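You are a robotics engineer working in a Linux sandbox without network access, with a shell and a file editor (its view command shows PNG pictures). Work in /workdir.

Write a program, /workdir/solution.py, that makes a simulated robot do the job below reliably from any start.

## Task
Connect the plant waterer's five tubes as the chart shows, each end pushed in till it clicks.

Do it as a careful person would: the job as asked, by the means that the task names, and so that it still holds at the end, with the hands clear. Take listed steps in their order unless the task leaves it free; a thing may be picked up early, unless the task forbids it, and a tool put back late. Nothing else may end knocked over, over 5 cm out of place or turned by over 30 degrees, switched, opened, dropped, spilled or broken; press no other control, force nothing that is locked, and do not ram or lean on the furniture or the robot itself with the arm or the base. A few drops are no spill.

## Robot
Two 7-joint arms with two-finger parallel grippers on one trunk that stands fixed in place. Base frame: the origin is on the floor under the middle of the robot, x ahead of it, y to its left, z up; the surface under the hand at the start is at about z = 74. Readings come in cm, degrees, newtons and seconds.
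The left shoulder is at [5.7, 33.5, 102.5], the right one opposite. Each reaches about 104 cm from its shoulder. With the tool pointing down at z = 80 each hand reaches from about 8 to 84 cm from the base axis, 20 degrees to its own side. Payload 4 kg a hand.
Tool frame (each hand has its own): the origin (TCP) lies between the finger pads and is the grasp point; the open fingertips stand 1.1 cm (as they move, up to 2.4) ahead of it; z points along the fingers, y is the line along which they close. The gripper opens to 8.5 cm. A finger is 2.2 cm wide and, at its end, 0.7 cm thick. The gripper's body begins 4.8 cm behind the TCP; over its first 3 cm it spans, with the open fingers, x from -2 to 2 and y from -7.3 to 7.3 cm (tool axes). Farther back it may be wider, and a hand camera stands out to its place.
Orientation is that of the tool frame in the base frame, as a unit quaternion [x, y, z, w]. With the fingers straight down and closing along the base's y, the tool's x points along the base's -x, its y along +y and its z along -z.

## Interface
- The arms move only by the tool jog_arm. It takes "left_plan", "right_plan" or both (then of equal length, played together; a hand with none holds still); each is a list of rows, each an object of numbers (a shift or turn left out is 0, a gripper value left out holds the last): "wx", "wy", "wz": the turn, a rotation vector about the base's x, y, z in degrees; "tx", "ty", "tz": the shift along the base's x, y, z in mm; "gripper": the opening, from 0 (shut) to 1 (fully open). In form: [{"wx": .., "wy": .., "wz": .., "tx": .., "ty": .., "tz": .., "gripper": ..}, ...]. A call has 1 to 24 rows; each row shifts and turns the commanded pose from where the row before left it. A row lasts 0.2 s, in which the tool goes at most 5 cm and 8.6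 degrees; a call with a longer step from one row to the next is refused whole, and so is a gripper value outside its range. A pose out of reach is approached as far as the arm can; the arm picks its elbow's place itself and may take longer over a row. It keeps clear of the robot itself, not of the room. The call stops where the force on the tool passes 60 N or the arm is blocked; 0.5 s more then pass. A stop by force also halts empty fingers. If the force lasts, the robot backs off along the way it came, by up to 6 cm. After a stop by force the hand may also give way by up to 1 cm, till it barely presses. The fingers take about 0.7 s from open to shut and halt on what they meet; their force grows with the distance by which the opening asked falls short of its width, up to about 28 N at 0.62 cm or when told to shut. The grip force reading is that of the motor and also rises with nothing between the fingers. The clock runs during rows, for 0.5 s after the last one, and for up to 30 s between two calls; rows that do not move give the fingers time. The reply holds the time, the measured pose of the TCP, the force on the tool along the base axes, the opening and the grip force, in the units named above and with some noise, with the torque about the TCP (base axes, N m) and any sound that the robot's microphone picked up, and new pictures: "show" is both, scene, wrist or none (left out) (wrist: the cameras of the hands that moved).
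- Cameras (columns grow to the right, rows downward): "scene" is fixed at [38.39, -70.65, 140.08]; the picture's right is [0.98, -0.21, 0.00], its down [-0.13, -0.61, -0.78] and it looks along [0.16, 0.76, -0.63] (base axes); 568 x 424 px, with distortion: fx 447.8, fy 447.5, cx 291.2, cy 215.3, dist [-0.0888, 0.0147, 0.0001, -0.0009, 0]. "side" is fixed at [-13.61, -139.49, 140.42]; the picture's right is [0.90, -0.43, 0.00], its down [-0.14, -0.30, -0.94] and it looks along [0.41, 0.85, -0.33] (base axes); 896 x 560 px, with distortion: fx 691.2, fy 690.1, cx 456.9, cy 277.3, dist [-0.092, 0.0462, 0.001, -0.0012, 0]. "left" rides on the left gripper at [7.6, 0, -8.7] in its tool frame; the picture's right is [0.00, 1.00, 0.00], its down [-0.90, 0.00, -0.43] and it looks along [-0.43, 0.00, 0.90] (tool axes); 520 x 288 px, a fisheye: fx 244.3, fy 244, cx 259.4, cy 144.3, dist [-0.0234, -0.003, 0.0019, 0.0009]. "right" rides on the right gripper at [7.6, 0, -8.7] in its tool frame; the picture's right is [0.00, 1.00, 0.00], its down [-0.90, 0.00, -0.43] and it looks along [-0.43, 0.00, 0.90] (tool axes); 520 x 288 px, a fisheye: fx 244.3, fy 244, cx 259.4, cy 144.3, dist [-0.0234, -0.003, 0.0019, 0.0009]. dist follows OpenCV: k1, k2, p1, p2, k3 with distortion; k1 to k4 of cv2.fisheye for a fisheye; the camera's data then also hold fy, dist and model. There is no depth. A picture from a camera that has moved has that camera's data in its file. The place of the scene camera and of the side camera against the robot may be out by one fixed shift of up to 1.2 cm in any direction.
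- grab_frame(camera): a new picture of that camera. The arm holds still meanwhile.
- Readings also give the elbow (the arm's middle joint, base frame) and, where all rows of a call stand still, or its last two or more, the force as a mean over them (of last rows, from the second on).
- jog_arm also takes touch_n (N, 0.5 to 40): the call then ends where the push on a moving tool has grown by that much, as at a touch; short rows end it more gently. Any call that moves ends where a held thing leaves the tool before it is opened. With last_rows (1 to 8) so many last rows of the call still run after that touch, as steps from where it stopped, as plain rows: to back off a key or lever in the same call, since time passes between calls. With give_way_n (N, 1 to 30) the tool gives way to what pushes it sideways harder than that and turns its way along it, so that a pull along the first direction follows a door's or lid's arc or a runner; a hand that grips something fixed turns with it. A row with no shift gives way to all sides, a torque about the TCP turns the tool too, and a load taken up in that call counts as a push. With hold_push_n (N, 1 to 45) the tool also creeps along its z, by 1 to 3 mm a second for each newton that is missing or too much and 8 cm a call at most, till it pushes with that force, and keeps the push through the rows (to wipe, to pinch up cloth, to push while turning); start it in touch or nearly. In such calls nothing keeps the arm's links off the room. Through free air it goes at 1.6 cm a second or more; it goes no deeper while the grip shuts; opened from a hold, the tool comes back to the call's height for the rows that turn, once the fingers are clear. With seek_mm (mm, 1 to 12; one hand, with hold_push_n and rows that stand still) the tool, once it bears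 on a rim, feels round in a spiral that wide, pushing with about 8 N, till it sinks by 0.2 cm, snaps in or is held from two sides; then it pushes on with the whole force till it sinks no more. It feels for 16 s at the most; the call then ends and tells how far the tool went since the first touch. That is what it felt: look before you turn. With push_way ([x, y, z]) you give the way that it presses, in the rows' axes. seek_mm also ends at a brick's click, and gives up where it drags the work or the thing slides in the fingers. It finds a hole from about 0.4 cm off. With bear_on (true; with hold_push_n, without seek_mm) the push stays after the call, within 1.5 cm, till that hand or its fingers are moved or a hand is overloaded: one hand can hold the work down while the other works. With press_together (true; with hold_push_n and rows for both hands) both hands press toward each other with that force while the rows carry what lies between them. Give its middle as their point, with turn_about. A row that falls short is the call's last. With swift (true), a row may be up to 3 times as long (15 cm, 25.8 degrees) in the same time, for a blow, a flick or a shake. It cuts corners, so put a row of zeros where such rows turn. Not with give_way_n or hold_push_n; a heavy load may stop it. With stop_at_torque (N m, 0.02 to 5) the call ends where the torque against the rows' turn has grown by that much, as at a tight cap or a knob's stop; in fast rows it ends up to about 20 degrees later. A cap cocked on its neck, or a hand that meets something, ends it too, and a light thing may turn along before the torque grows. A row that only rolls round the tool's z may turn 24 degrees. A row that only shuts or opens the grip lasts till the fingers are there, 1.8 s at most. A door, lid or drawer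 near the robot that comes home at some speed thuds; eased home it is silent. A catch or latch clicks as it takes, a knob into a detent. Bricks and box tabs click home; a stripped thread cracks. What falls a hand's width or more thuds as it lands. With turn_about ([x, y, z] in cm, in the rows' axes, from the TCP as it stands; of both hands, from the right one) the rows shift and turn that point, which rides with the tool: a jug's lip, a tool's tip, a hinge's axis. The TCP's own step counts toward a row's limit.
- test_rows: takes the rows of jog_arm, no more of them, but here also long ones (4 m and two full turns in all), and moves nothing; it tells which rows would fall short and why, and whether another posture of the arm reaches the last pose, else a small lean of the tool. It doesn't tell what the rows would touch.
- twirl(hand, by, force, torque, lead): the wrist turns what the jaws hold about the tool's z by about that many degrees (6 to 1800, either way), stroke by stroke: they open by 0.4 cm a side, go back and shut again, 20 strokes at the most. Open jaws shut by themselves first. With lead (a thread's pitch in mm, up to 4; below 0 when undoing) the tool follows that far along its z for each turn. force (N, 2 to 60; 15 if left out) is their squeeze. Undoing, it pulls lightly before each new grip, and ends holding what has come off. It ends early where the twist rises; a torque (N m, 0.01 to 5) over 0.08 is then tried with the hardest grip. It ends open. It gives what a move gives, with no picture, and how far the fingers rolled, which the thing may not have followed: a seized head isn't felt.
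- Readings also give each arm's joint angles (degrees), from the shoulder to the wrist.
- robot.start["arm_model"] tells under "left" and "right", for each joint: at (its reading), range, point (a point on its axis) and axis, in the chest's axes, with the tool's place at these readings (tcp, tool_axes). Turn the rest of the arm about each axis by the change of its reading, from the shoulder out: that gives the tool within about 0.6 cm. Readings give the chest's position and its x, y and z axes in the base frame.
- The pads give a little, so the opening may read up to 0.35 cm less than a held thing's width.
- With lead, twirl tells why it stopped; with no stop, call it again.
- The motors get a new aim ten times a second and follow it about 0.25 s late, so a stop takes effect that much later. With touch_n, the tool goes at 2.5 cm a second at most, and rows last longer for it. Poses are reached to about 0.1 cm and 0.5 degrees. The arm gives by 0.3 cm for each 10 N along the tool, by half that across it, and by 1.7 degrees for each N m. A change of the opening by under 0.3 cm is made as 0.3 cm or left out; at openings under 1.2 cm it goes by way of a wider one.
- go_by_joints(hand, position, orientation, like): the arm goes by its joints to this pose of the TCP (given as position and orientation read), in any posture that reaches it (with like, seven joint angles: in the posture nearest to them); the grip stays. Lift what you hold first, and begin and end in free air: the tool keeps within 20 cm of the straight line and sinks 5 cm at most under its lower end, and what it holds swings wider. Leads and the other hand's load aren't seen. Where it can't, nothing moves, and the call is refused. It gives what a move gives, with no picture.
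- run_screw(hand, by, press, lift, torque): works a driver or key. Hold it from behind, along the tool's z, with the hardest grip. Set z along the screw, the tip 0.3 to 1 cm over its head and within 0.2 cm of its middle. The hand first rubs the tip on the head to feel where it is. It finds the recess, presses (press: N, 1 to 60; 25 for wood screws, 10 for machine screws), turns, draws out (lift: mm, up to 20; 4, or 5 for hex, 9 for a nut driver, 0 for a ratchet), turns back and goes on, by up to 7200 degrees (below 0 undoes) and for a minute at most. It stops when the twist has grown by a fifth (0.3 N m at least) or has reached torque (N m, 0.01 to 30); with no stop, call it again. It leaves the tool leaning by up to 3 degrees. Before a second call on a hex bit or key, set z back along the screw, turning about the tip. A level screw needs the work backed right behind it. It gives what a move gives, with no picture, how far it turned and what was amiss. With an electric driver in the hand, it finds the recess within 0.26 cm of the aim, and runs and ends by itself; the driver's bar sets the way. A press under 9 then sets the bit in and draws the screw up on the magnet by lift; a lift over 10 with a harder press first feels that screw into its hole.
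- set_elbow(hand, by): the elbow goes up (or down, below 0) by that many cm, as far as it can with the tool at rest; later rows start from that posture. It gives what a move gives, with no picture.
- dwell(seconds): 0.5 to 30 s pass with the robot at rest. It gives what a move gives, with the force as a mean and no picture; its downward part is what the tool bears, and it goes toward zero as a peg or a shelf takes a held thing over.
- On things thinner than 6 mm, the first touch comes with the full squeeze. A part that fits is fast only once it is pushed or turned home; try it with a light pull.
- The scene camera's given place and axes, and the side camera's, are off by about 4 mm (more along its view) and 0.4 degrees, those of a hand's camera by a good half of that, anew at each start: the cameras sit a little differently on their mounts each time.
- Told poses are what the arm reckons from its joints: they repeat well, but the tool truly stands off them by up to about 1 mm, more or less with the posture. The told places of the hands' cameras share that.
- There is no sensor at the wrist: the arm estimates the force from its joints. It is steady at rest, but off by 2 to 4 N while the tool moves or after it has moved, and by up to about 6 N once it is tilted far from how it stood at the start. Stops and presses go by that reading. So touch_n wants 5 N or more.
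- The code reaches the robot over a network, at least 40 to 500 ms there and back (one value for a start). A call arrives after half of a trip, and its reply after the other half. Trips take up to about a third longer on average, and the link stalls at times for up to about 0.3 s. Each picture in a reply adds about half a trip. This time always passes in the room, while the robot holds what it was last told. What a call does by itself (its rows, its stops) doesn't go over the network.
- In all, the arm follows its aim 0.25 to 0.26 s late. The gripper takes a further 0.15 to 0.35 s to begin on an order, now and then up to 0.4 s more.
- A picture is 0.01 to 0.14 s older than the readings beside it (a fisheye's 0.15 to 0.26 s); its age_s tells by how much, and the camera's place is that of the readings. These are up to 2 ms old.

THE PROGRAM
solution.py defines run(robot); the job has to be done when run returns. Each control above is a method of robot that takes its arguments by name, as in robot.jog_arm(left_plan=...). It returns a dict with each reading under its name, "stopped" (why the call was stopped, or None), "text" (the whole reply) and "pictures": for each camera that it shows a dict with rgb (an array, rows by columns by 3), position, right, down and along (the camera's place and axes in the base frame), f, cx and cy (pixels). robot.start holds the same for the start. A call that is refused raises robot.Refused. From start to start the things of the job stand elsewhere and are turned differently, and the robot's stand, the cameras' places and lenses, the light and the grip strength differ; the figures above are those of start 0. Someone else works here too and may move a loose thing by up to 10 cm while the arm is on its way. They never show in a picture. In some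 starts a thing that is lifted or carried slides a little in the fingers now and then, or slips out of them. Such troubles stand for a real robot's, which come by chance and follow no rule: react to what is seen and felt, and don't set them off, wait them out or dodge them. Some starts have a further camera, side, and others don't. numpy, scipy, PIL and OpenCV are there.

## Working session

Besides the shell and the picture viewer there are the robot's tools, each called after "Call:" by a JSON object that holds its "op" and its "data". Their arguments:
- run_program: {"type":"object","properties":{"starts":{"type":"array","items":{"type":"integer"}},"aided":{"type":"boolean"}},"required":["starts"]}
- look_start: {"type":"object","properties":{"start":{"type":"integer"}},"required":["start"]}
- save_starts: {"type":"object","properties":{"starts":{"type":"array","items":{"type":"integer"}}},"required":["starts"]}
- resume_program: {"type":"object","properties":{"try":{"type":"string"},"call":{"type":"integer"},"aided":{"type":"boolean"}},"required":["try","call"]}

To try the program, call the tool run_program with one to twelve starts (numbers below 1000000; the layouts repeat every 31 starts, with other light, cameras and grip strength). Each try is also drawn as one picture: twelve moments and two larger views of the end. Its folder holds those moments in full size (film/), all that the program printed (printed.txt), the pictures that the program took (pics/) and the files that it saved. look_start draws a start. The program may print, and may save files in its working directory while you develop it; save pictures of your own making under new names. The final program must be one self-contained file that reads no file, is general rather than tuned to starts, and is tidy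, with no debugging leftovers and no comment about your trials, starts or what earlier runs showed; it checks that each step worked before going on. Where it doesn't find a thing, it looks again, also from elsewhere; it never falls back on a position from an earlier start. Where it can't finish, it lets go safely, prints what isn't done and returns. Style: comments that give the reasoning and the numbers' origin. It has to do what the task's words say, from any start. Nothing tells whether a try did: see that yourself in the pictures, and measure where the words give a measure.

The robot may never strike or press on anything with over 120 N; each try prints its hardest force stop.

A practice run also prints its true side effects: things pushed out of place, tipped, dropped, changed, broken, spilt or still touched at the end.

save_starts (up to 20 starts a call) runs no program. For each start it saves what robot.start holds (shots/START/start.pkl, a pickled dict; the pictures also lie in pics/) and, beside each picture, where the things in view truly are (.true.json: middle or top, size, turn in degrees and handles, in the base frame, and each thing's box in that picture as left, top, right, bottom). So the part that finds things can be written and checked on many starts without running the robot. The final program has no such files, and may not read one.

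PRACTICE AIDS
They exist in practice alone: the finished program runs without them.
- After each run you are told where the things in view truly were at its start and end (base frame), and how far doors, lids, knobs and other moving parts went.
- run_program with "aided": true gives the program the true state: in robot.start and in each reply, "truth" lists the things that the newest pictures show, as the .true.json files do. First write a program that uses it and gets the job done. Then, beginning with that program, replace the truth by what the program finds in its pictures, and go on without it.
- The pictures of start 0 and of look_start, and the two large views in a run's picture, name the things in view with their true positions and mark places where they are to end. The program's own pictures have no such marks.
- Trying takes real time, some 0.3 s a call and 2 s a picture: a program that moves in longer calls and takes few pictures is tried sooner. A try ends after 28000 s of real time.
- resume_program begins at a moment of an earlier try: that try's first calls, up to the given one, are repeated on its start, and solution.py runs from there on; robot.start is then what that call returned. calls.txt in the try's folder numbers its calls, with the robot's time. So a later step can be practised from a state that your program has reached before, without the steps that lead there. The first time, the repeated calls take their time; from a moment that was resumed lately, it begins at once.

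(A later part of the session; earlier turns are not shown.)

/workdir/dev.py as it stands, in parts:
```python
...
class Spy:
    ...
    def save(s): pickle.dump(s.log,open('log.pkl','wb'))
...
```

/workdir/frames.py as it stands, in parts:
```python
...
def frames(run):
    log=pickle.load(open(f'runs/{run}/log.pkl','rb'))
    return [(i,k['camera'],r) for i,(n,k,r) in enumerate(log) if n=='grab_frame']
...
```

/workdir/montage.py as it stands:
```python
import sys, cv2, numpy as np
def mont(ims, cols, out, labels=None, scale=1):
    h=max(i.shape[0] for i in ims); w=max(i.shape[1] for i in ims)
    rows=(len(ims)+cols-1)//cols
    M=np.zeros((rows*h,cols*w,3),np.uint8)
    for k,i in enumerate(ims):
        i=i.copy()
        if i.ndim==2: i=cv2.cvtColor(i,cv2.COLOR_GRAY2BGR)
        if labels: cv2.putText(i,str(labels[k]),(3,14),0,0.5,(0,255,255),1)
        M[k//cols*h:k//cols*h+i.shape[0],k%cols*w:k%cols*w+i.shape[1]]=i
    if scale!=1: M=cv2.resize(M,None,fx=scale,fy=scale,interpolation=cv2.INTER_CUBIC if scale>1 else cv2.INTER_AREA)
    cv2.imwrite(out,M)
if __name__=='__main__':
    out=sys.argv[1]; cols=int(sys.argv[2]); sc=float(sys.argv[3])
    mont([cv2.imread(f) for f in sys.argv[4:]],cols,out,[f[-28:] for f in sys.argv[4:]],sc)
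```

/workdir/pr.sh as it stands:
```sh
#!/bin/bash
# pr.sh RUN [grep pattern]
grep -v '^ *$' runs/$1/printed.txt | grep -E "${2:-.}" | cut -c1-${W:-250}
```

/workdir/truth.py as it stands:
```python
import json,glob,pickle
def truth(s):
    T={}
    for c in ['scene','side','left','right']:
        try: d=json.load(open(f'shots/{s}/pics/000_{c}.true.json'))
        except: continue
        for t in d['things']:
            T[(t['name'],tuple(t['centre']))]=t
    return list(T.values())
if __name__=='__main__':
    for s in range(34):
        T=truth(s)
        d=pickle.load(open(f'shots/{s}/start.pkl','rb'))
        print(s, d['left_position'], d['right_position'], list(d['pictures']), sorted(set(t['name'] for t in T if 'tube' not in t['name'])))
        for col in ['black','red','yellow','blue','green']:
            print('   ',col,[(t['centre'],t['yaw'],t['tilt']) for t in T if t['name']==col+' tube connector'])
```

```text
truly, at the start (base frame, cm): blue tube middle [44.6, 27.2, 74.4]; blue tube connector middle [54.1, 28.4, 74.7], turned -96.0 degrees; blue tube connector middle [53.7, 24.0, 74.7], turned -96.0 degrees; black tube middle [35.6, 20.4, 74.4]; black tube connector middle [45.2, 21.7, 74.7], turned -96.0 degrees; black tube connector middle [44.7, 17.3, 74.7], turned -96.0 degrees; green tube middle [33.7, 10.4, 74.4]; green tube connector middle [43.4, 11.2, 74.7], turned -99.0 degrees; green tube connector middle [42.7, 6.9, 74.7], turned -99.0 degrees; red tube middle [27.3, -27.0, 74.4]; red tube connector middle [35.4, -21.7, 74.7], turned -70.0 degrees; red tube connector middle [36.9, -25.9, 74.7], turned -70.0 degrees; yellow tube middle [26.6, -37.8, 74.4]; yellow tube connector middle [34.3, -32.0, 74.7], turned -67.0 degrees; yellow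 tube connector middle [36.1, -36.1, 74.7], turned -67.0 degrees; sealed water tank middle [57.6, 13.7, 79.6], turned -88.0 degrees
truly, at the end (base frame, cm): blue tube middle [44.6, 27.2, 74.4]; blue tube connector middle [54.1, 28.4, 74.7], turned -96.0 degrees; blue tube connector middle [53.7, 24.0, 74.7], turned -96.0 degrees; black tube middle [35.6, 20.4, 74.4]; black tube connector middle [45.2, 21.7, 74.7], turned -96.0 degrees; black tube connector middle [44.7, 17.3, 74.7], turned -96.0 degrees; green tube middle [46.2, -15.1, 90.9]; green tube connector middle [41.2, -14.0, 80.7], turned -34.0 degrees; green tube connector middle [52.7, -16.7, 82.9], turned -6.0 degrees; red tube middle [46.9, -5.7, 90.6]; red tube connector middle [41.6, -2.6, 80.7], turned 66.0 degrees; red tube connector middle [53.2, -8.4, 82.9], turned 39.0 degrees; yellow tube middle [47.6, -4.6, 90.6]; yellow tube connector middle [41.4, -6.4, 80.7], turned 67.0 degrees; yellow tube connector middle [53.7, -0.3, 82.9], turned 39.0 degrees; sealed water tank middle [57.5, 13.3, 79.6], turned -86.0 degrees
                                                                                                                                                                                                                                                                                                                                                                                                                                                                                                                                                                                                                                                                                                                                                                                                                                                                                                                                                                                                                                                                                                                                                                                                                                                                                                                                    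                                                                                                                                                                                                                                                                                                                                                                                                                                                                                                                                                                                                                                                                                                                                                                                                                                                                                                                                                                                                                                                                                                                                                                                                                                  
real 745 sim 378.4 calls 228

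start 10: the program ran to its end; ended at 121 s after 73 calls; force stops 0; side effects: wt pump is still touched; wt yellow tube a is still touched; wt yellow tube b is still touched; picture: runs/015_start10/film.png
truly, at the start (base frame, cm): blue tube middle [23.8, 19.4, 74.3]; blue tube connector middle [33.2, 21.6, 74.7], turned -90.0 degrees; blue tube connector middle [33.2, 17.3, 74.7], turned -90.0 degrees; black tube middle [33.1, 19.5, 74.7]; black tube connector middle [42.7, 19.7, 74.7], turned -103.0 degrees; black tube connector middle [41.7, 15.4, 74.7], turned -103.0 degrees; green tube middle [30.7, 12.1, 74.4]; green tube connector middle [40.3, 11.4, 74.7], turned -108.0 degrees; green tube connector middle [39.0, 7.2, 74.7], turned -108.0 degrees; red tube middle [26.5, -23.3, 74.4]; red tube connector middle [36.1, -22.2, 74.7], turned -96.0 degrees; red tube connector middle [35.6, -26.6, 74.7], turned -97.0 degrees; yellow tube middle [28.2, -30.6, 74.4]; yellow tube connector middle [37.8, -32.3, 74.7], turned -114.0 degrees; yellow tube connector middle [35.9, -36.3, 74.7], turned -113.0 degrees; dip tube middle [48.8, 35.5, 79.9], turned 90.0 degrees
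truly, at the end (base frame, cm): blue tube middle [23.8, 19.4, 74.3]; blue tube connector middle [33.2, 21.6, 74.7], turned -90.0 degrees; blue tube connector middle [33.2, 17.3, 74.7], turned -90.0 degrees; black tube middle [33.1, 19.5, 74.7]; black tube connector middle [42.7, 19.7, 74.7], turned -103.0 degrees; black tube connector middle [41.7, 15.4, 74.7], turned -103.0 degrees; green tube middle [30.7, 12.1, 74.4]; green tube connector middle [40.3, 11.4, 74.7], turned -108.0 degrees; green tube connector middle [39.0, 7.2, 74.7], turned -108.0 degrees; red tube middle [26.5, -23.3, 74.4]; red tube connector middle [36.1, -22.2, 74.7], turned -96.0 degrees; red tube connector middle [35.6, -26.6, 74.7], turned -97.0 degrees; yellow tube middle [45.5, -4.3, 91.3]; yellow tube connector middle [39.8, -7.3, 80.9], turned 69.0 degrees; yellow tube connector middle [51.8, 1.0, 84.3], turned 41.0 degrees; drip pump middle [38.6, -7.5, 76.8], turned -84.0 degrees
                                                                                                                                                                                                                                                                                                                                                                                                                                                                                                                                                                                                                                                                                                                                                                                                                                                                                                                                                                                                                                                                                                                                                                                                                                                                                                                                                                                                                                                                           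                                                                                                                                                                                                                                                                                                                                                                                                                                                                                                                                                                                                                                                                                                                                                                                                                                                                                                                                                                                                                                                                                            
real 272 sim 120.7 calls 73

start 11: the program ran to its end; ended at 710 s after 354 calls; force stops 0; side effects: none; picture: runs/015_start11/film.png
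truly, at the start (base frame, cm): blue tube middle [29.5, 31.1, 74.4]; blue tube connector middle [38.6, 34.2, 74.7], turned -85.0 degrees; blue tube connector middle [39.0, 29.8, 74.7], turned -85.0 degrees; black tube middle [34.0, 21.4, 74.4]; black tube connector middle [43.5, 23.4, 74.7], turned -92.0 degrees; black tube connector middle [43.4, 19.0, 74.7], turned -92.0 degrees; green tube middle [24.9, 13.8, 74.4]; green tube connector middle [34.1, 16.7, 74.7], turned -86.0 degrees; green tube connector middle [34.4, 12.3, 74.7], turned -86.0 degrees; red tube middle [32.8, -15.5, 74.4]; red tube connector middle [42.5, -15.2, 74.7], turned -101.0 degrees; red tube connector middle [41.6, -19.5, 74.7], turned -101.0 degrees; yellow tube middle [26.2, -24.8, 74.4]; yellow tube connector middle [35.7, -22.7, 74.7], turned -91.0 degrees; yellow tube connector middle [35.6, -27.1, 74.7], turned -91.0 degrees; dip tube middle [56.0, 40.5, 79.9], turned 90.0 degrees
truly, at the end (base frame, cm): blue tube middle [46.0, -11.7, 90.2]; blue tube connector middle [52.6, -18.4, 82.9], turned 133.0 degrees; blue tube connector middle [39.7, -6.0, 80.7], turned 114.0 degrees; black tube middle [47.8, 12.9, 90.3]; black tube connector middle [40.0, 5.4, 80.7], turned 68.0 degrees; black tube connector middle [55.2, 22.7, 86.3], turned 39.0 degrees; green tube middle [46.3, -8.9, 90.5]; green tube connector middle [53.0, -10.2, 82.9], turned 139.0 degrees; green tube connector middle [39.6, -9.8, 80.7], turned 113.0 degrees; red tube middle [46.2, -0.5, 90.7]; red tube connector middle [53.3, -2.0, 82.9], turned -176.0 degrees; red tube connector middle [39.9, 1.6, 80.7], turned -142.0 degrees; yellow tube middle [45.9, 2.0, 90.4]; yellow tube connector middle [53.7, 6.2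, 82.9], turned -178.0 degrees; yellow tube connector middle [39.8, -2.2, 80.7], turned -145.0 degrees; dip tube middle [45.2, 40.5, 79.9], turned 90.0 degrees
                                                                                                                                                                                                                                                                                                                                                                                                                                                                                                                                                                                                                                                                                                                                                                                                                                                                                                                                                                                                                                                                                                                                                                                                                                                                                                                                                                                                                                                                                                                                                                                                                                                                                                                                                                                                                                                                                                                                                                                                                                                                                                                                                                                                                                                                                                                                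                                                                                                                                                                                                                                     
real 1345 sim 709.5 calls 354

start 12: the program ran to its end; ended at 612 s after 353 calls; force stops 0; side effects: none; picture: runs/015_start12/film.png
truly, at the start (base frame, cm): blue tube middle [39.3, 38.7, 74.4]; blue tube connector middle [48.9, 38.5, 74.7], turned -105.0 degrees; blue tube connector middle [47.8, 34.2, 74.7], turned -105.0 degrees; black tube middle [40.9, 26.2, 74.4]; black tube connector middle [50.2, 29.1, 74.7], turned -86.0 degrees; black tube connector middle [50.5, 24.7, 74.7], turned -86.0 degrees; green tube middle [40.3, 19.9, 74.4]; green tube connector middle [49.9, 21.4, 74.7], turned -95.0 degrees; green tube connector middle [49.5, 17.0, 74.7], turned -95.0 degrees; red tube middle [36.9, -11.3, 74.4]; red tube connector middle [46.5, -10.9, 74.7], turned -101.0 degrees; red tube connector middle [45.7, -15.2, 74.7], turned -101.0 degrees; yellow tube middle [42.1, -24.2, 74.4]; yellow tube connector middle [51.6, -22.8, 74.7], turned -95.0 degrees; yellow tube connector middle [51.3, -27.1, 74.7], turned -95.0 degrees; sealed water tank middle [63.6, 25.9, 79.6], turned -101.0 degrees
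truly, at the end (base frame, cm): blue tube middle [57.1, -5.9, 90.3]; blue tube connector middle [63.6, -12.9, 83.0], turned 145.0 degrees; blue tube connector middle [51.8, 0.1, 80.8], turned 118.0 degrees; black tube middle [57.6, 17.3, 91.3]; black tube connector middle [51.3, 11.6, 80.7], turned 67.0 degrees; black tube connector middle [64.1, 25.8, 86.3], turned 29.0 degrees; green tube middle [57.3, -3.7, 90.9]; green tube connector middle [51.9, -3.6, 80.7], turned -38.0 degrees; green tube connector middle [63.1, -4.7, 82.9], turned -5.0 degrees; red tube middle [56.4, 5.6, 90.9]; red tube connector middle [62.6, 3.4, 82.9], turned -175.0 degrees; red tube connector middle [51.5, 7.7, 80.8], turned -147.0 degrees; yellow tube middle [57.1, 4.6, 89.5]; yellow tube connector middle [51.6, 3.9, 80.7], turned 67.0 degrees; yellow tube connector middle [62.0, 11.6, 83.0], turned 47.0 degrees; dip tube middle [55.2, 45.5, 79.9], turned 90.0 degrees
                                                                                                                                                                                                                                                                                                                                                                                                                                                                                                                                                                                                                                                                                                                                                                                                                                                                                                                                                                                                                                                                                                                                                                                                                                                                                                                                                                                                                                                                                        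                                                                                                                                                                                                                                                                                                                                                                                                                                                                                                                                                                                                                                                                                                                                                                                                                                                                                                                                                                                                                                                                             
real 1291 sim 611.8 calls 353

start 13: the program ran to its end; ended at 643 s after 357 calls; force stops 0; side effects: none; picture: runs/015_start13/film.png
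truly, at the start (base frame, cm): blue tube middle [23.1, 31.1, 74.4]; blue tube connector middle [29.3, 38.4, 74.7], turned -54.0 degrees; blue tube connector middle [31.9, 34.9, 74.7], turned -54.0 degrees; black tube middle [32.3, 24.6, 74.4]; black tube connector middle [40.4, 29.0, 74.7], turned -65.0 degrees; black tube connector middle [42.3, 25.0, 74.7], turned -65.0 degrees; green tube middle [25.1, 18.2, 74.4]; green tube connector middle [34.0, 22.0, 74.7], turned -80.0 degrees; green tube connector middle [34.8, 17.7, 74.7], turned -80.0 degrees; red tube middle [28.4, -10.7, 74.4]; red tube connector middle [38.1, -10.6, 74.7], turned -103.0 degrees; red tube connector middle [37.1, -14.8, 74.7], turned -102.0 degrees; yellow tube middle [27.7, -22.9, 74.4]; yellow tube connector middle [37.0, -20.3, 74.7], turned -88.0 degrees; yellow tube connector middle [37.2, -24.7, 74.7], turned -88.0 degrees; herb trough middle [48.6, -2.7, 79.6], turned -89.0 degrees
truly, at the end (base frame, cm): blue tube middle [41.9, -6.3, 89.3]; blue tube connector middle [47.4, -15.1, 83.0], turned 138.0 degrees; blue tube connector middle [36.2, 0.0, 80.7], turned 119.0 degrees; black tube middle [43.8, 15.6, 90.9]; black tube connector middle [35.6, 11.5, 80.7], turned 59.0 degrees; black tube connector middle [52.9, 22.8, 86.3], turned 23.0 degrees; green tube middle [41.2, -5.0, 90.9]; green tube connector middle [36.4, -3.7, 80.7], turned -34.0 degrees; green tube connector middle [47.2, -6.9, 82.9], turned -5.0 degrees; red tube middle [40.8, 4.1, 90.6]; red tube connector middle [35.8, 7.6, 80.8], turned 68.0 degrees; red tube connector middle [46.9, 1.4, 82.9], turned 45.0 degrees; yellow tube middle [40.7, 6.4, 90.9]; yellow tube connector middle [46.7, 9.5, 82.9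], turned -175.0 degrees; yellow tube connector middle [36.0, 3.9, 80.7], turned -141.0 degrees; sealed water tank middle [52.4, 22.9, 79.6], turned -97.0 degrees
                                                                                                                                                                                                                                                                                                                                                                                                                                                                                                                                                                                                                                                                                                                                                                                                                                                                                                                                                                                                                                                                                                                                                                                                                                                                                                                                                                                                                                                                                                                                                                                                                                                                                                                                                                                                                                                                                                                                                                                                                                                                                                                                                                                                                                                                                                                             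                                                                                                                                                                                                                                        
real 1318 sim 643.0 calls 357

start 15: the program ran to its end; ended at 672 s after 357 calls; force stops 0; side effects: none; picture: runs/015_start15/film.png
truly, at the start (base frame, cm): blue tube middle [39.3, 32.9, 74.4]; blue tube connector middle [48.9, 31.9, 74.7], turned -109.0 degrees; blue tube connector middle [47.5, 27.7, 74.7], turned -109.0 degrees; black tube middle [44.7, 21.2, 74.4]; black tube connector middle [54.1, 23.5, 74.7], turned -90.0 degrees; black tube connector middle [54.2, 19.1, 74.7], turned -90.0 degrees; green tube middle [33.0, 15.9, 74.3]; green tube connector middle [42.7, 16.7, 74.7], turned -99.0 degrees; green tube connector middle [42.0, 12.4, 74.7], turned -99.0 degrees; red tube middle [41.0, -16.0, 74.4]; red tube connector middle [50.6, -15.2, 74.7], turned -99.0 degrees; red tube connector middle [49.9, -19.6, 74.7], turned -99.0 degrees; yellow tube middle [34.1, -21.6, 74.3]; yellow tube connector middle [43.6, -23.3, 74.7], turned -113.0 degrees; yellow tube connector middle [41.8, -27.3, 74.7], turned -113.0 degrees; mini funnel middle [46.2, 40.5, 78.0], turned 90.0 degrees
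truly, at the end (base frame, cm): blue tube middle [55.5, -12.3, 90.1]; blue tube connector middle [49.6, -6.0, 80.7], turned -43.0 degrees; blue tube connector middle [62.2, -19.4, 82.9], turned -13.0 degrees; black tube middle [57.9, 10.9, 91.1]; black tube connector middle [50.7, 5.3, 80.7], turned 69.0 degrees; black tube connector middle [64.9, 19.4, 86.3], turned 34.0 degrees; green tube middle [55.8, -9.6, 90.6]; green tube connector middle [62.7, -11.3, 82.9], turned 136.0 degrees; green tube connector middle [49.3, -9.8, 80.7], turned 108.0 degrees; red tube middle [56.1, -0.5, 90.7]; red tube connector middle [63.1, -3.1, 82.9], turned -176.0 degrees; red tube connector middle [50.4, 1.5, 80.7], turned -152.0 degrees; yellow tube middle [56.9, 0.2, 90.4]; yellow tube connector middle [50.0, -2.2, 80.7], turned 63.0 degrees; yellow tube connector middle [63.5, 5.1, 82.9], turned 38.0 degrees; dip tube middle [55.2, 40.5, 79.9], turned 90.0 degrees
                                                                                                                                                                                                                                                                                                                                                                                                                                                                                                                                                                                                                                                                                                                                                                                                                                                                                                                                                                                                                                                                                                                                                                                                                                                                                                                                                                                                                                                                                   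                                                                                                                                                                                                                                                                                                                                                                                                                                                                                                                                                                                                                                                                                                                                                                                                                                                                                                                                                                                                                                                                                  
real 1379 sim 672.0 calls 357

start 16: the program ran to its end; ended at 581 s after 354 calls; force stops 0; side effects: none; picture: runs/015_start16/film.png
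truly, at the start (base frame, cm): blue tube middle [29.8, 33.5, 74.4]; blue tube connector middle [39.4, 34.1, 74.7], turned -100.0 degrees; blue tube connector middle [38.7, 29.8, 74.7], turned -100.0 degrees; black tube middle [27.8, 22.7, 74.4]; black tube connector middle [37.0, 25.8, 74.7], turned -85.0 degrees; black tube connector middle [37.3, 21.4, 74.7], turned -85.0 degrees; green tube middle [33.1, 13.3, 74.4]; green tube connector middle [42.4, 16.1, 74.7], turned -87.0 degrees; green tube connector middle [42.6, 11.7, 74.7], turned -87.0 degrees; red tube middle [24.7, -16.9, 74.3]; red tube connector middle [34.4, -16.7, 74.7], turned -102.0 degrees; red tube connector middle [33.5, -21.0, 74.7], turned -102.0 degrees; yellow tube middle [28.6, -28.6, 74.4]; yellow tube connector middle [38.2, -27.8, 74.7], turned -99.0 degrees; yellow tube connector middle [37.6, -32.2, 74.7], turned -98.0 degrees; sealed water tank middle [54.7, 21.8, 79.6], turned -103.0 degrees
truly, at the end (base frame, cm): blue tube middle [46.3, -11.0, 90.1]; blue tube connector middle [51.8, -18.7, 83.0], turned 135.0 degrees; blue tube connector middle [39.8, -5.6, 80.7], turned 114.0 degrees; black tube middle [47.4, 12.5, 90.6]; black tube connector middle [39.6, 5.8, 80.7], turned 67.0 degrees; black tube connector middle [55.1, 21.7, 86.4], turned 30.0 degrees; green tube middle [44.9, -10.4, 90.8]; green tube connector middle [39.9, -9.4, 80.7], turned -35.0 degrees; green tube connector middle [51.9, -10.6, 82.9], turned -3.0 degrees; red tube middle [45.3, -0.7, 90.6]; red tube connector middle [39.6, 2.0, 80.7], turned 67.0 degrees; red tube connector middle [52.0, -2.4, 82.9], turned 43.0 degrees; yellow tube middle [46.2, -0.9, 89.5]; yellow tube connector middle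 [39.7, -1.8, 80.7], turned 66.0 degrees; yellow tube connector middle [52.1, 5.8, 82.9], turned 43.0 degrees; dip tube middle [45.2, 40.5, 79.9], turned 90.0 degrees
                                                                                                                                                                                                                                                                                                                                                                                                                                                                                                                                                                                                                                                                                                                                                                                                                                                                                                                                                                                                                                                                                                                                                                                                                                                                                                                                                                                                                                                                                                                                                                                                                                                                                                                                                                                                                                                                                                                                                                                                                                                                                                                                                                                                                                                                                                                         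                                                                                                                                                                                                                                            
real 1247 sim 580.6 calls 354
```

```bash
cd /workdir && for s in 1 5 8 10; do echo "=== $s"; W=210 ./pr.sh 015_start$s | grep -v '^ *File\|^    \|^\.\|^real' | tail -9; done; echo; grep -h "MOVED" runs/015_*/printed.txt | cut -c1-170 | head -30
```

```text
=== 1
[10 23s] mount [-0.02 -0.08  0.39] 0.93
[10 23s] mount [ 0.14 -0.22 -0.27] 0.84
[10 23s] pump 0.79 [47.2  8.5 79. ] 0.0
[10 23s] trough 0.83 [57.6  4.9 81.2] 3.0
[10 23s] tank 0.62 [61.6 29.9 84.6] 9.0
[12 26s] found {'red': [(array([43.95, -4.7 ]), 1.0, 0.0), (array([43.65, -9.65]), 1.0, 0.02), (array([27.9 , -7.55]), 0.51, 0.71)], 'yellow': [(array([ 44.7, -14. ]), 1.0, 0.0), (array([ 39.75, -18.8 ]), 1.0, 
   [15 45.2] NEW herb trough [59.1  4.8 79.6]
Traceback (most recent call last):
<run_path>.Mishap: the right hand didn't get there: out of reach
=== 5
[206 404s] hover l [44.12 -9.51 83.47] F[-0.6  0.   3.3] w1.35 q[ 35  54 -49  99  87  68  55] | r [57.94 -8.51 85.64] F[-1.8 -1.4  1.3] w1.4 q[ -19   50  -46   99    8   23 -126] [0.08 0.   1.99] [ 0.09 -0.06  
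   [208 408.9] jog_arm stopped: stopped in row 14 (left hand): the force on the tool changed by as much as was asked; the commanded pose now lies on the row's line, as far along as the tool got | ['heard: snap'
[208 409s] pushed left (0, 0) [-0.03 -0.03 -0.89] [-3.3 -0.2  2.4] 1.35 1 [ 0.08 -0.01  2.  ]
   [210 413.6] jog_arm stopped: stopped in row 13 (right hand): the force on the tool changed by as much as was asked; the commanded pose now lies on the row's line, as far along as the tool got | ['heard: snap
[210 414s] pushed right (0, 0) [-0.02  0.   -0.9 ] [-2.2 -1.5  2.2] 1.4 1 [0.13 0.01 1.87]
[214 420s] DONE green
[218 427s] found {'blue': [(array([48.03, 29.08]), 1.0, 0.06), (array([48.48, 33.73]), 1.0, 0.02), (array([43.98, 29.53]), 0.45, 0.0)], 'black': [(array([46.08, 23.68]), 0.97, 0.0), (array([45.78, 19.33]), 0.96
Traceback (most recent call last):
<run_path>.Mishap: the left hand didn't get there: out of reach
=== 8
[210 351s] pushed left (0, 0) [ 0.04  0.07 -1.03] [-1.3  3.1  0.5] 1.36 1 [0.14 0.03 1.76]
   [212 355.3] jog_arm stopped: stopped in row 13 (right hand): the force on the tool changed by as much as was asked; the commanded pose now lies on the row's line, as far along as the tool got | ['heard: snap
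[212 355s] pushed right (0, 0) [ 0.04 -0.05 -0.96] [ 1.2 -3.2  0.3] 1.39 1 [ 0.16 -0.01  1.88]
[216 361s] DONE green
[219 365s] found {'blue': [(array([53.56, 27.84]), 0.98, 0.05), (array([53.11, 23.49]), 0.97, 0.02)], 'black': [(array([44.86, 21.09]), 0.99, 0.0), (array([44.41, 16.74]), 0.97, 0.0), (array([21.16,  3.24]), 0.
[227 377s] near 1.0 [53.51 24.01 74.66] [ 0.99 -0.1   0.04] 1.0 true [53.7 24.  74.7]
   [228 378.4] jog_arm stopped: stopped in row 3 (left hand): the force on the tool passed its limit at 60 N (the readings are from after the stop); the commanded pose is now the measured one | ['stops so far: 
Traceback (most recent call last):
<run_path>.Mishap: the left hand didn't get there: stopped in row 3 (left hand): the force on the tool passed its limit at 60 N (the readings are from after the stop); the commanded pose is now the measured one
=== 10
[65 107s] port [40.3 -6.8 79.6] [40.42 -7.25 79.47] 0.73
[65 107s] port [51.85  1.06 81.8 ] [51.84  0.99 81.61] 0.88
[68 112s] hover l [51.4   1.88 85.72] F[ 0.9  0.4 -0.4] w1.4 q[  -5   41  -40  112   10    8 -146] | r [39.51 -7.4  83.47] F[-0.4  2.6  3.5] w1.4 q[ 20  41 -50 137 106  58  35] [ 0.08 -0.01  1.8 ] [0.28 0.13 1.
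   [70 116.1] jog_arm stopped: stopped in row 13 (right hand): the force on the tool changed by as much as was asked; the commanded pose now lies on the row's line, as far along as the tool got | []
[70 116s] pushed right (0, 0) [ 0.25  0.09 -1.09] [2.9 1.3 5.2] 1.4 0 [0.26 0.12 1.3 ]
   [72 119.5] jog_arm stopped: stopped in row 8 (right hand): the force on the tool changed by as much as was asked; the commanded pose now lies on the row's line, as far along as the tool got | []
[72 120s] pushed right (0.3, 0) [-0.33 -0.17 -1.08] [3.9 1.9 4.1] 1.4 0 [0.31 0.17 1.28]
Traceback (most recent call last):
<run_path>.Mishap: the right hand didn't get there: out of reach
```

```bash
cd /workdir && for s in 1 5 8 10; do echo "=== $s"; grep -A12 Traceback runs/015_start$s/printed.txt | grep -o 'line [0-9]*, in .*' | tr '\n' ';'; echo; done; cat calls.py; python calls.py 015_start1 12 17; python calls.py 015_start5 218 222;  python calls.py 015_start10 68 73
```

```text
=== 1
line 1037, in run;line 996, in run;line 979, in connect;line 823, in pick_up;
=== 5
line 1037, in run;line 996, in run;line 979, in connect;line 823, in pick_up;
=== 8
line 1037, in run;line 996, in run;line 979, in connect;line 834, in pick_up;
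=== 10
line 1037, in run;line 996, in run;line 985, in connect;line 955, in plug_in;
import sys,pickle,numpy as np
np.set_printoptions(precision=1,suppress=True,linewidth=200)
log=pickle.load(open(f'runs/{sys.argv[1]}/log.pkl','rb'))
for i in range(int(sys.argv[2]),min(int(sys.argv[3])+1,len(log))):
    n,k,r=log[i]
    if n=='grab_frame': continue
    who=[a for a in('left','right') if a+'_plan' in k or k.get('hand')==a]
    ex=[l for l in r['text'].split('\n') if not l.startswith(('left_','right_','chest','time_s')) and 'joints allow' not in l]
    print(i,r['time_s'],n[:5],*[f"{a[0]} n{len(k.get(a+'_plan',[]))} {np.array(r[a+'_position'])} q{np.round(r[a+'_joint angles']).astype(int)} F{np.array(r[a+'_contact_force'])}" for a in who],ex or '')
13 39.4 go_by l n0 [ 42.  27. 114.] q[ -62   19  -77   84    0   86 -104] F[-2.4  0.   1.3] 
14 40.3 jog_a l n2 [ 42.   27.1 114.1] q[ -63   19  -77   84   -1   86 -105] F[-1.8 -0.4  1.7] 
15 45.2 go_by r n0 [ 61.8  -6.6 100.7] q[  6  61 -80  42  63 104  40] F[-0.9  0.2 -0.5] 
16 46.9 jog_a r n2 [ 61.9  -6.7 100.7] q[  6  61 -80  42  63 104  40] F[-0.9  0.7  0. ] 
17 49.3 jog_a r n5 [64.1 -6.6 87.6] q[  4  72 -78  50  68  93  38] F[-10.6  -6.   42.6] 
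219 430.6 go_by r n0 [ 42.  -26.9 114. ] q[ -63   20  -77   84    0   86 -105] F[-0.2 -2.2 -1.7] 
220 432.3 jog_a r n2 [ 42. -27. 114.] q[ -63   19  -77   84    0   86 -105] F[-0.9 -2.8 -0.7] 
221 434.4 jog_a l n6 [ 48.5  33.8 100.7] q[-44  36 -72  90  34  80 149] F[-0.3 -0.5  2. ] 
222 436.2 jog_a l n5 [48.5 36.2 85.6] q[-42  45 -61 105  48  59 140] F[-5.7  1.5 20. ] 
68 111.7 jog_a l n5 [51.4  1.9 85.7] q[  -5   41  -40  112   10    8 -146] F[ 0.9  0.4 -0.4] r n5 [39.5 -7.4 83.5] q[ 20  41 -50 137 106  58  35] F[-0.4  2.6  3.5] 
69 112.7 jog_a r n2 [39.5 -7.3 83.6] q[ 20  41 -50 137 107  58  35] F[-0.1  2.5  2.2] 
70 116.1 jog_a r n16 [39.8 -7.3 82.1] q[ 22  44 -48 138 110  61  31] F[2.9 1.3 5.2] ["stopped in row 13 (right hand): the force on the tool changed by as much as was asked; the commanded pose now lies on the row's line, as far along as the tool got"]
71 117.3 jog_a r n3 [39.2 -7.5 82.2] q[ 21  43 -49 137 108  59  33] F[5.3 2.6 3.2] 
72 119.5 jog_a r n16 [39.2 -7.5 82.1] q[ 21  44 -49 138 109  60  32] F[3.9 1.9 4.1] ["stopped in row 8 (right hand): the force on the tool changed by as much as was asked; the commanded pose now lies on the row's line, as far along as the tool got"]
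73 120.7 jog_a r n3 [39.3 -7.5 82.1] q[ 20  43 -49 137 108  57  34] F[-4.1 -1.7  2.9] 
```

View /workdir/runs/015_start1/film.png

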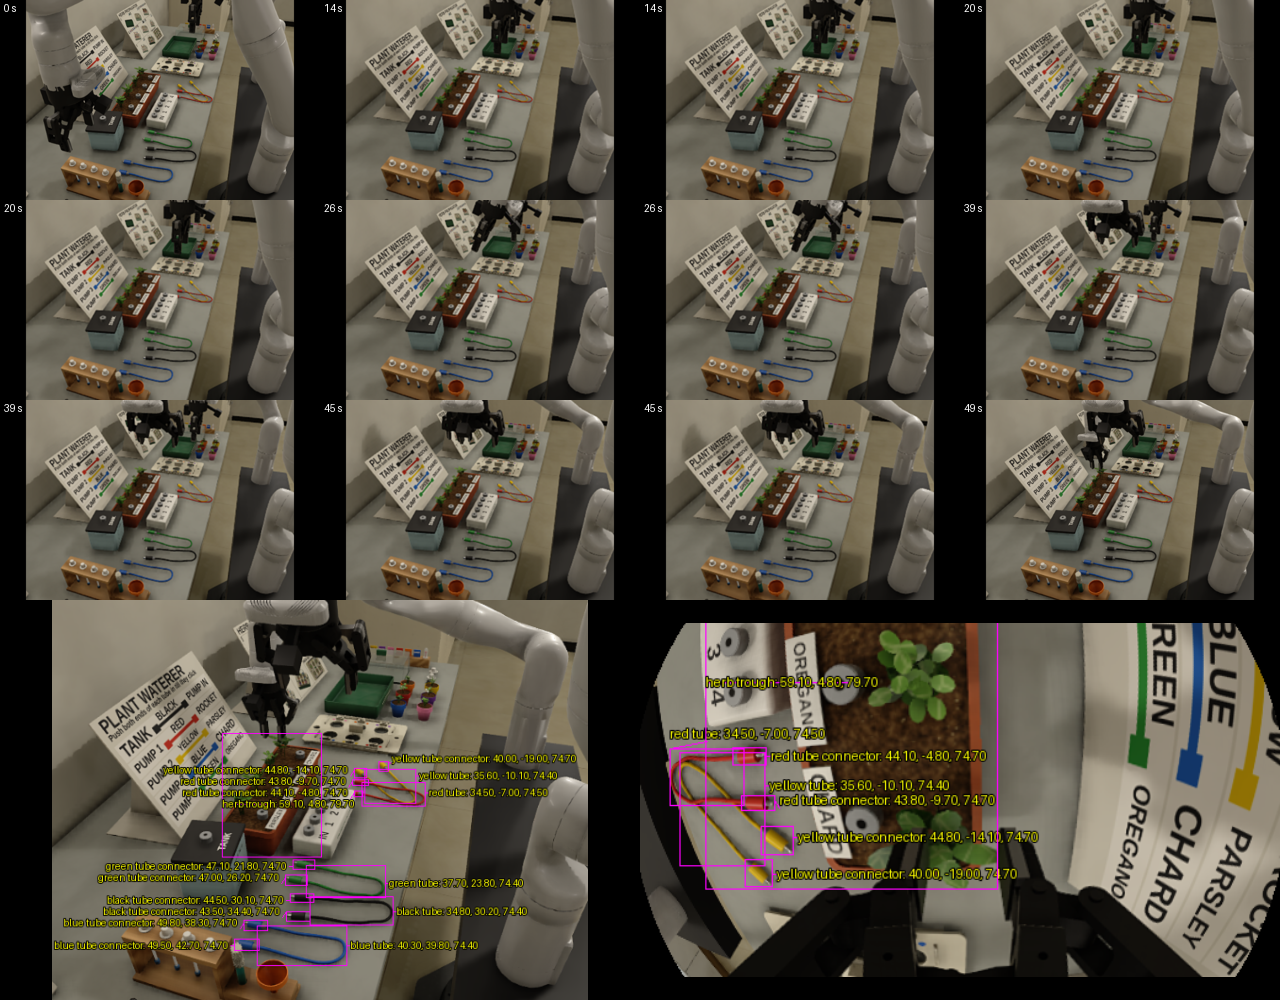

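```bash
cd /workdir && cat frames.py load.py && python - <<'EOF'
import pickle,numpy as np
from PIL import Image
out=[]
for run,idx in (('015_start8',(219,224)),('015_start5',(218,)),('015_start0',None)):
    log=pickle.load(open(f'runs/{run}/log.pkl','rb'))
    G=[i for i,(n,k,r) in enumerate(log) if n=='grab_frame']
    if idx is None: idx=[i for i in G if 212<i<224][:1]
    for i in idx:
        out.append(list(log[i][2]['pictures'].values())[0]['rgb'])
im=np.vstack([np.hstack(out[:2]),np.hstack(out[2:4])])
Image.fromarray(im).resize((1400,775)).save('tmp/a.png')
EOF
```

```text
import sys
from load import *
def frames(run):
    log=pickle.load(open(f'runs/{run}/log.pkl','rb'))
    return [(i,k['camera'],r) for i,(n,k,r) in enumerate(log) if n=='grab_frame']
if __name__=='__main__':
    fr=frames(sys.argv[1]); sel=eval(sys.argv[2]) if len(sys.argv)>2 else range(len(fr))
    sc=float(sys.argv[3]) if len(sys.argv)>3 else 0.75; cols=int(sys.argv[4]) if len(sys.argv)>4 else 4
    sel=[j for j in sel if -len(fr)<=j<len(fr)]
    mont([fr[j][2]['pictures'][fr[j][1]]['rgb'][...,::-1] for j in sel],cols,'tmp/a.png',[f'{j} {fr[j][1][0]} call {fr[j][0]}' for j in sel],sc)
    print(len(fr))
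import glob,pickle,time
exec(''.join(open(f).read() for f in sorted(glob.glob('/workdir/src/*.py'))))
from montage import mont
def show(v,scale=1):
    return cv2.resize(np.clip(v.rgb[...,::-1]*125,0,255).astype(np.uint8),None,fx=scale,fy=scale,interpolation=cv2.INTER_CUBIC)
def crop(v,centre,pts=None,half=3.0,size=220):
    c=v.project(centre); h=half/v.cm_per_pixel(centre); k=size/(2*h)
    M=np.array([[k,0,size/2-k*c[0]],[0,k,size/2-k*c[1]]])
    im=cv2.warpAffine(show(v),M,(size,size),flags=cv2.INTER_CUBIC)
    if pts is not None:
        for p in v.project(pts): cv2.circle(im,tuple(int(x) for x in np.round((M[:,:2]@p+M[:,2]))),1,(255,0,255),-1)
    return imTraceback (most recent call last):
  File "<stdin>", line 9, in <module>
IndexError: list index out of range
```

View /workdir/tmp/a.png

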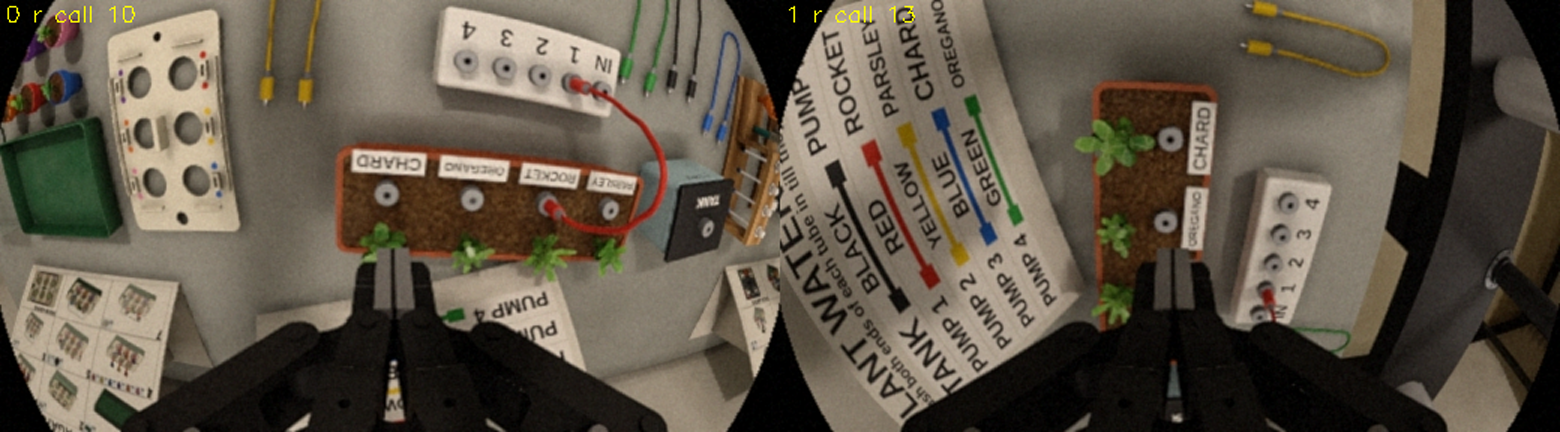

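```bash
cd /workdir && python - <<'EOF'
from frames import *
ims=[];lab=[]
for run,idx in (('015_start8',(-3,-2)),('015_start5',(-1,)),):
    fr=frames(run)
    for j in idx: ims.append(fr[j][2]['pictures'][fr[j][1]]['rgb'][...,::-1]); lab.append(f'{run} {fr[j][0]}')
fr=frames('015_start8'); ims.append(fr[0][2]['pictures'][fr[0][1]]['rgb'][...,::-1]); lab.append('survey')
mont(ims,2,'tmp/a.png',lab,1.4)
EOF
```

```text
(no output)
```

View /workdir/tmp/a.png

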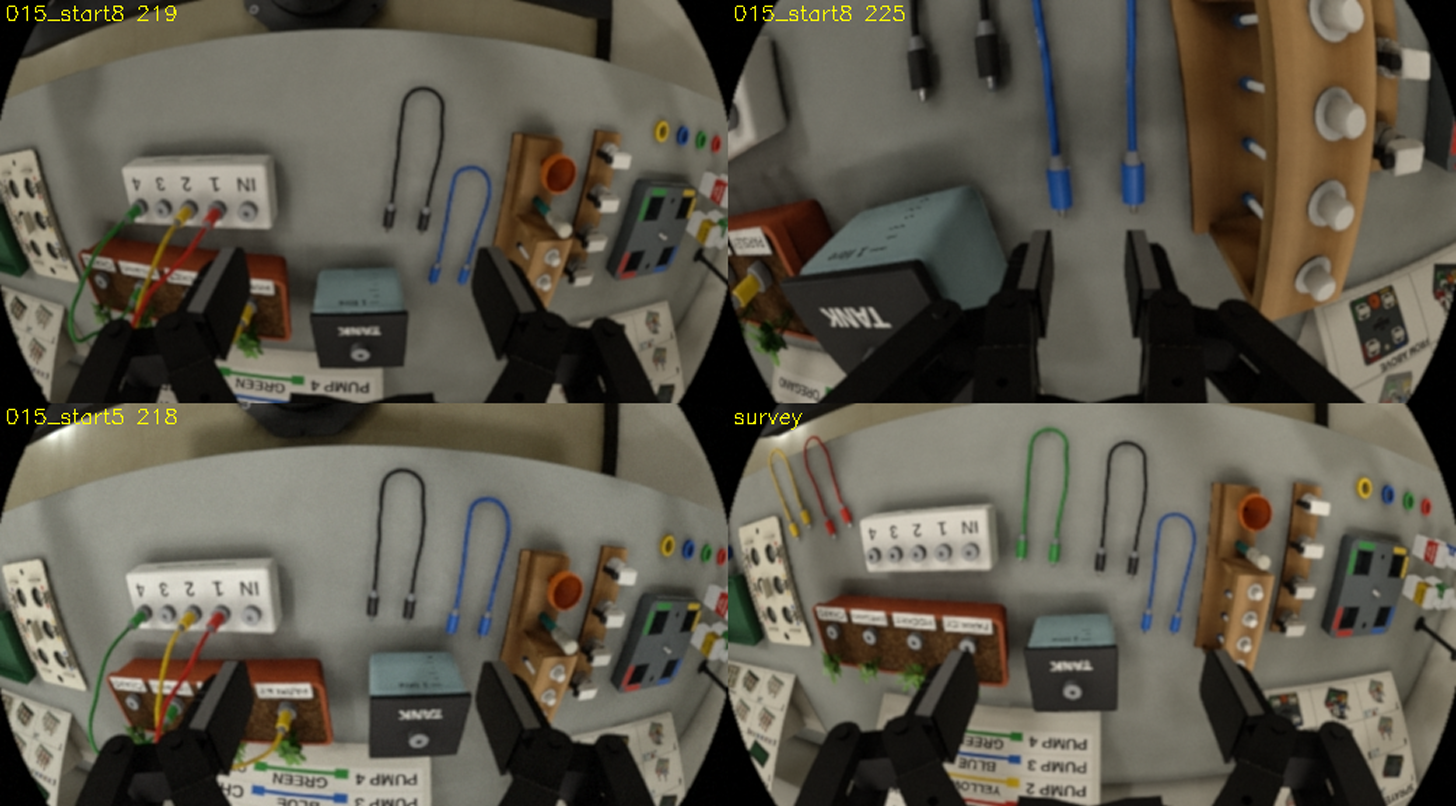

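```bash
cd /workdir && python calls.py 015_start8 222 228; grep -h "\] tank" runs/015_start8/printed.txt; python - <<'EOF'
from truth import *
import numpy as np
for s in range(31):
    T=truth(s)
    d=[t['centre'] for t in T if t['name'] in('dip tube','mini funnel')]
    print(s,'rack',d[:1],*[(c[:3],[tuple(t['centre'][:2])+(round(t['yaw']+90),) for t in T if t['name']==c+' tube connector']) for c in('blue','black')])
EOF
```

```text
222 373.0 go_by l n0 [ 53.1  23.5 100.7] q[-20  36 -56  80  29  80 154] F[-0.4  0.2 -1.5] 
223 374.0 jog_a l n2 [ 53.1  23.5 100.7] q[-20  35 -56  80  29  79 155] F[ 0.   0.  -0.8] 
224 375.6 jog_a l n5 [53.4 25.9 84.7] q[-20  46 -48  95  39  58 148] F[ 1.1  2.4 -0.3] 
226 376.8 jog_a l n3 [52.6 21.3 84.8] q[-14  46 -48  94  39  58 143] F[-1.6  8.2  0.4] 
228 378.4 jog_a l n3 [53.6 22.6 82. ] q[-15  48 -45  96  41  53 141] F[ 1.3  1.8 -1.1] ['stops so far: 1, the hardest at 60 N', 'stopped in row 3 (left hand): the force on the tool passed its limit at 60 N (the readings are from after the stop); the commanded pose is now the measured one']
[9 8s] tank 0.7 [57.4 13.4 84.6] 3.0
0 rack [[55.2, 40.5, 79.9]] ('blu', [(61.3, 33.8, -23), (59.6, 29.7, -23)]) ('bla', [(53.5, 24.5, 5), (53.9, 20.1, 5)])
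1 rack [[53.8, 50.5, 79.9]] ('blu', [(49.5, 42.7, 4), (49.8, 38.3, 4)]) ('bla', [(43.5, 34.4, 13), (44.5, 30.1, 13)])
2 rack [] ('blu', [(48.5, 28.1, -8), (48.0, 23.7, -7)]) ('bla', [(45.9, 20.2, 1), (46.0, 15.7, 1)])
3 rack [] ('blu', [(50.6, 32.0, -28), (49.7, 30.4, -15)]) ('bla', [(45.0, 25.0, 224), (44.7, 20.0, 159)])
4 rack [] ('blu', [(54.5, 38.1, 19), (55.8, 33.9, 19)]) ('bla', [(51.6, 31.2, 4), (51.6, 25.5, -2)])
5 rack [] ('blu', [(48.8, 33.6, -5), (48.4, 29.2, -5)]) ('bla', [(46.4, 23.5, -5), (46.0, 19.1, -5)])
6 rack [] ('blu', [(48.5, 28.6, -13), (47.5, 24.3, -13)]) ('bla', [(43.3, 19.2, -7), (42.8, 14.9, -7)])
7 rack [[50.2, 50.5, 79.9]] ('blu', [(53.1, 43.5, -13), (52.0, 39.2, -13)]) ('bla', [(41.1, 32.8, -7), (40.6, 28.4, -7)])
8 rack [] ('blu', [(54.1, 28.4, -6), (53.7, 24.0, -6)]) ('bla', [(45.2, 21.7, -6), (44.7, 17.3, -6)])
9 rack [[55.2, 45.5, 79.9]] ('blu', [(42.7, 36.6, -33), (40.3, 32.9, -33)]) ('bla', [(42.0, 27.6, 196), (37.8, 35.1, 215)])
10 rack [[48.8, 35.5, 79.9]] ('blu', [(33.2, 21.6, 0), (33.2, 17.3, 0)]) ('bla', [(42.7, 19.7, -13), (41.7, 15.4, -13)])
11 rack [[56.0, 40.5, 79.9]] ('blu', [(38.6, 34.2, 5), (39.0, 29.8, 5)]) ('bla', [(43.5, 23.4, -2), (43.4, 19.0, -2)])
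12 rack [] ('blu', [(48.9, 38.5, -15), (47.8, 34.2, -15)]) ('bla', [(50.2, 29.1, 4), (50.5, 24.7, 4)])
13 rack [] ('blu', [(29.3, 38.4, 36), (31.9, 34.9, 36)]) ('bla', [(40.4, 29.0, 25), (42.3, 25.0, 25)])
14 rack [] ('blu', [(46.1, 21.4, 9), (46.2, 16.8, 8)]) ('bla', [(55.7, 18.1, -4), (55.4, 13.9, -3)])
15 rack [[46.2, 40.5, 78.0]] ('blu', [(48.9, 31.9, -19), (47.5, 27.7, -19)]) ('bla', [(54.1, 23.5, 0), (54.2, 19.1, 0)])
16 rack [] ('blu', [(39.4, 34.1, -10), (38.7, 29.8, -10)]) ('bla', [(37.0, 25.8, 5), (37.3, 21.4, 5)])
17 rack [[48.8, 45.5, 79.9]] ('blu', [(32.6, 36.4, 4), (33.0, 32.0, 4)]) ('bla', [(43.5, 28.9, -2), (43.4, 24.5, -2)])
18 rack [[55.2, 45.5, 79.9]] ('blu', [(44.8, 37.6, 18), (46.2, 33.4, 18)]) ('bla', [(39.4, 29.0, 24), (41.1, 25.0, 24)])
19 rack [[45.2, 45.5, 79.9]] ('blu', [(40.5, 37.5, 25), (42.4, 33.4, 25)]) ('bla', [(34.3, 28.8, -19), (32.9, 24.6, -19)])
20 rack [[50.2, 40.5, 79.9]] ('blu', [(45.9, 32.2, 11), (46.7, 27.8, 11)]) ('bla', [(38.0, 23.0, 27), (40.0, 19.0, 27)])
21 rack [] ('blu', [(36.6, 21.4, 0), (36.6, 17.0, 0)]) ('bla', [(33.9, 12.9, 5), (34.3, 8.5, 5)])
22 rack [[48.8, 40.5, 79.9]] ('blu', [(43.4, 31.9, 8), (44.0, 27.5, 9)]) ('bla', [(42.5, 23.7, 7), (43.0, 19.3, 7)])
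23 rack [[55.2, 45.5, 79.9]] ('blu', [(40.4, 36.5, 18), (41.8, 32.3, 18)]) ('bla', [(44.1, 22.9, 3), (44.6, 18.6, 4)])
24 rack [[50.2, 50.5, 79.9]] ('blu', [(50.7, 42.6, 14), (51.7, 38.3, 14)]) ('bla', [(39.3, 33.7, -22), (37.6, 29.7, -22)])
25 rack [[50.2, 45.5, 79.9]] ('blu', [(42.1, 36.5, 11), (43.1, 32.2, 11)]) ('bla', [(48.9, 29.2, 0), (48.9, 24.8, 0)])
26 rack [] ('blu', [(46.5, 31.7, -12), (45.7, 27.5, -11)]) ('bla', [(56.7, 25.3, -35), (54.1, 21.7, -35)])
27 rack [[50.2, 45.5, 79.9]] ('blu', [(37.6, 31.8, 6), (37.8, 27.6, 6)]) ('bla', [(44.9, 30.1, 2), (45.0, 25.7, 2)])
28 rack [] ('blu', [(49.1, 27.5, -11), (48.2, 23.2, -11)]) ('bla', [(46.3, 18.4, 7), (46.8, 14.0, 8)])
29 rack [] ('blu', [(41.3, 33.5, 11), (42.2, 29.2, 11)]) ('bla', [(48.5, 25.5, 21), (50.0, 21.4, 21)])
30 rack [] ('blu', [(54.9, 23.4, 10), (55.6, 19.0, 10)]) ('bla', [(51.8, 13.7, -1), (51.7, 9.3, -1)])
```

```bash
cd /workdir && cat > t26.py <<'EOF'
# held plug in tool frame over time: prints jumps
import sys,pickle,glob,numpy as np
from scipy.spatial.transform import Rotation as R
np.set_printoptions(precision=2,suppress=True,linewidth=200)
for run in sys.argv[1:]:
    log=pickle.load(open(run+'/log.pkl','rb')); last={}
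    for i,(n,k,r) in enumerate(log):
        if 'left_position' not in r: continue
        for a in('left','right'):
            w=r[a+'_width']; p=np.array(r[a+'_position']); A=R.from_quat(r[a+'_orientation']).as_matrix()
            E=[t for t in r.get('truth',[]) if 'connector' in t['name']]
            if w>1.7: last.pop(a,None); continue
            if not E: continue
            e=min(E,key=lambda t:np.linalg.norm(np.array(t['centre'])-p-2*A[:,2])); h=(np.array(e['centre'])-p)@A
            if np.linalg.norm(h-[0,0,2])>3:
                if w<1 and a in last: print(run,i,r['time_s'],a,'LOST',w); last.pop(a)
                continue
            if a in last and np.linalg.norm(h-last[a][0])>0.28: print(run[5:],i,r['time_s'],n[:5],a,e['name'][:6],last[a],'->',h,'w',w,'z',p[2],'touch' if 'touch_n' in k else '')
            last[a]=(h,i)
EOF
python t26.py runs/015_* | cut -c1-170; W=200 ./pr.sh 015_start10 'took|swap|over|hover|picked'
```

```text
[21 36s] picked r [ 37.55 -32.33  76.72] F[1.01 0.47 2.71] w1.4 q[-30  42 -43 130  60  32  94] [-0.17 -0.01  2.02]
[38 68s] took l [ 49.94   5.14 103.81] F[0.11 0.8  0.4 ] w1.4 q[ -16   45  -60   72    2   76 -130] [0.05 0.   1.81] true [-0.01  0.    1.75]
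[39 71s] swap l [ 49.78   9.86 117.6 ] F[0.2 0.6 0.9] w1.4 q[  12   34  -44   43   26  112 -144] | r [ 39.94   1.4  107.52] F[-1.6  0.3  3.3] w1.4 q[ 12  28 -75  94  59  80 -94] [-0.06  0.02  1.8 ]
[55 98s] took r [ 47.93   1.2  103.61] F[-0.19 -0.1   4.48] w1.4 q[ -4  24 -66 107  64  42  83] [ 0.18 -0.    1.72] true [0.32 0.08 1.35]
[56 101s] over l [ 50.34   4.14 103.55] F[-0.2  0.  -0.5] w1.4 q[ -23   26  -59  100    3   37 -145] | r [ 36.92  -7.36 103.56] F[-0.5  2.7  2.1] w1.4 q[-20   4 -82 120  48  46  97] [ 0.01 -0.07  1.76
[68 112s] hover l [51.4   1.88 85.72] F[ 0.9  0.4 -0.4] w1.4 q[  -5   41  -40  112   10    8 -146] | r [39.51 -7.4  83.47] F[-0.4  2.6  3.5] w1.4 q[ 20  41 -50 137 106  58  35] [ 0.08 -0.01  1.8 ] [0.
    self.move({arm: self.over_port(arm, min(depth + 0.25, 0.3), back, side)}, speed=0.5, may_unwind=False)
```

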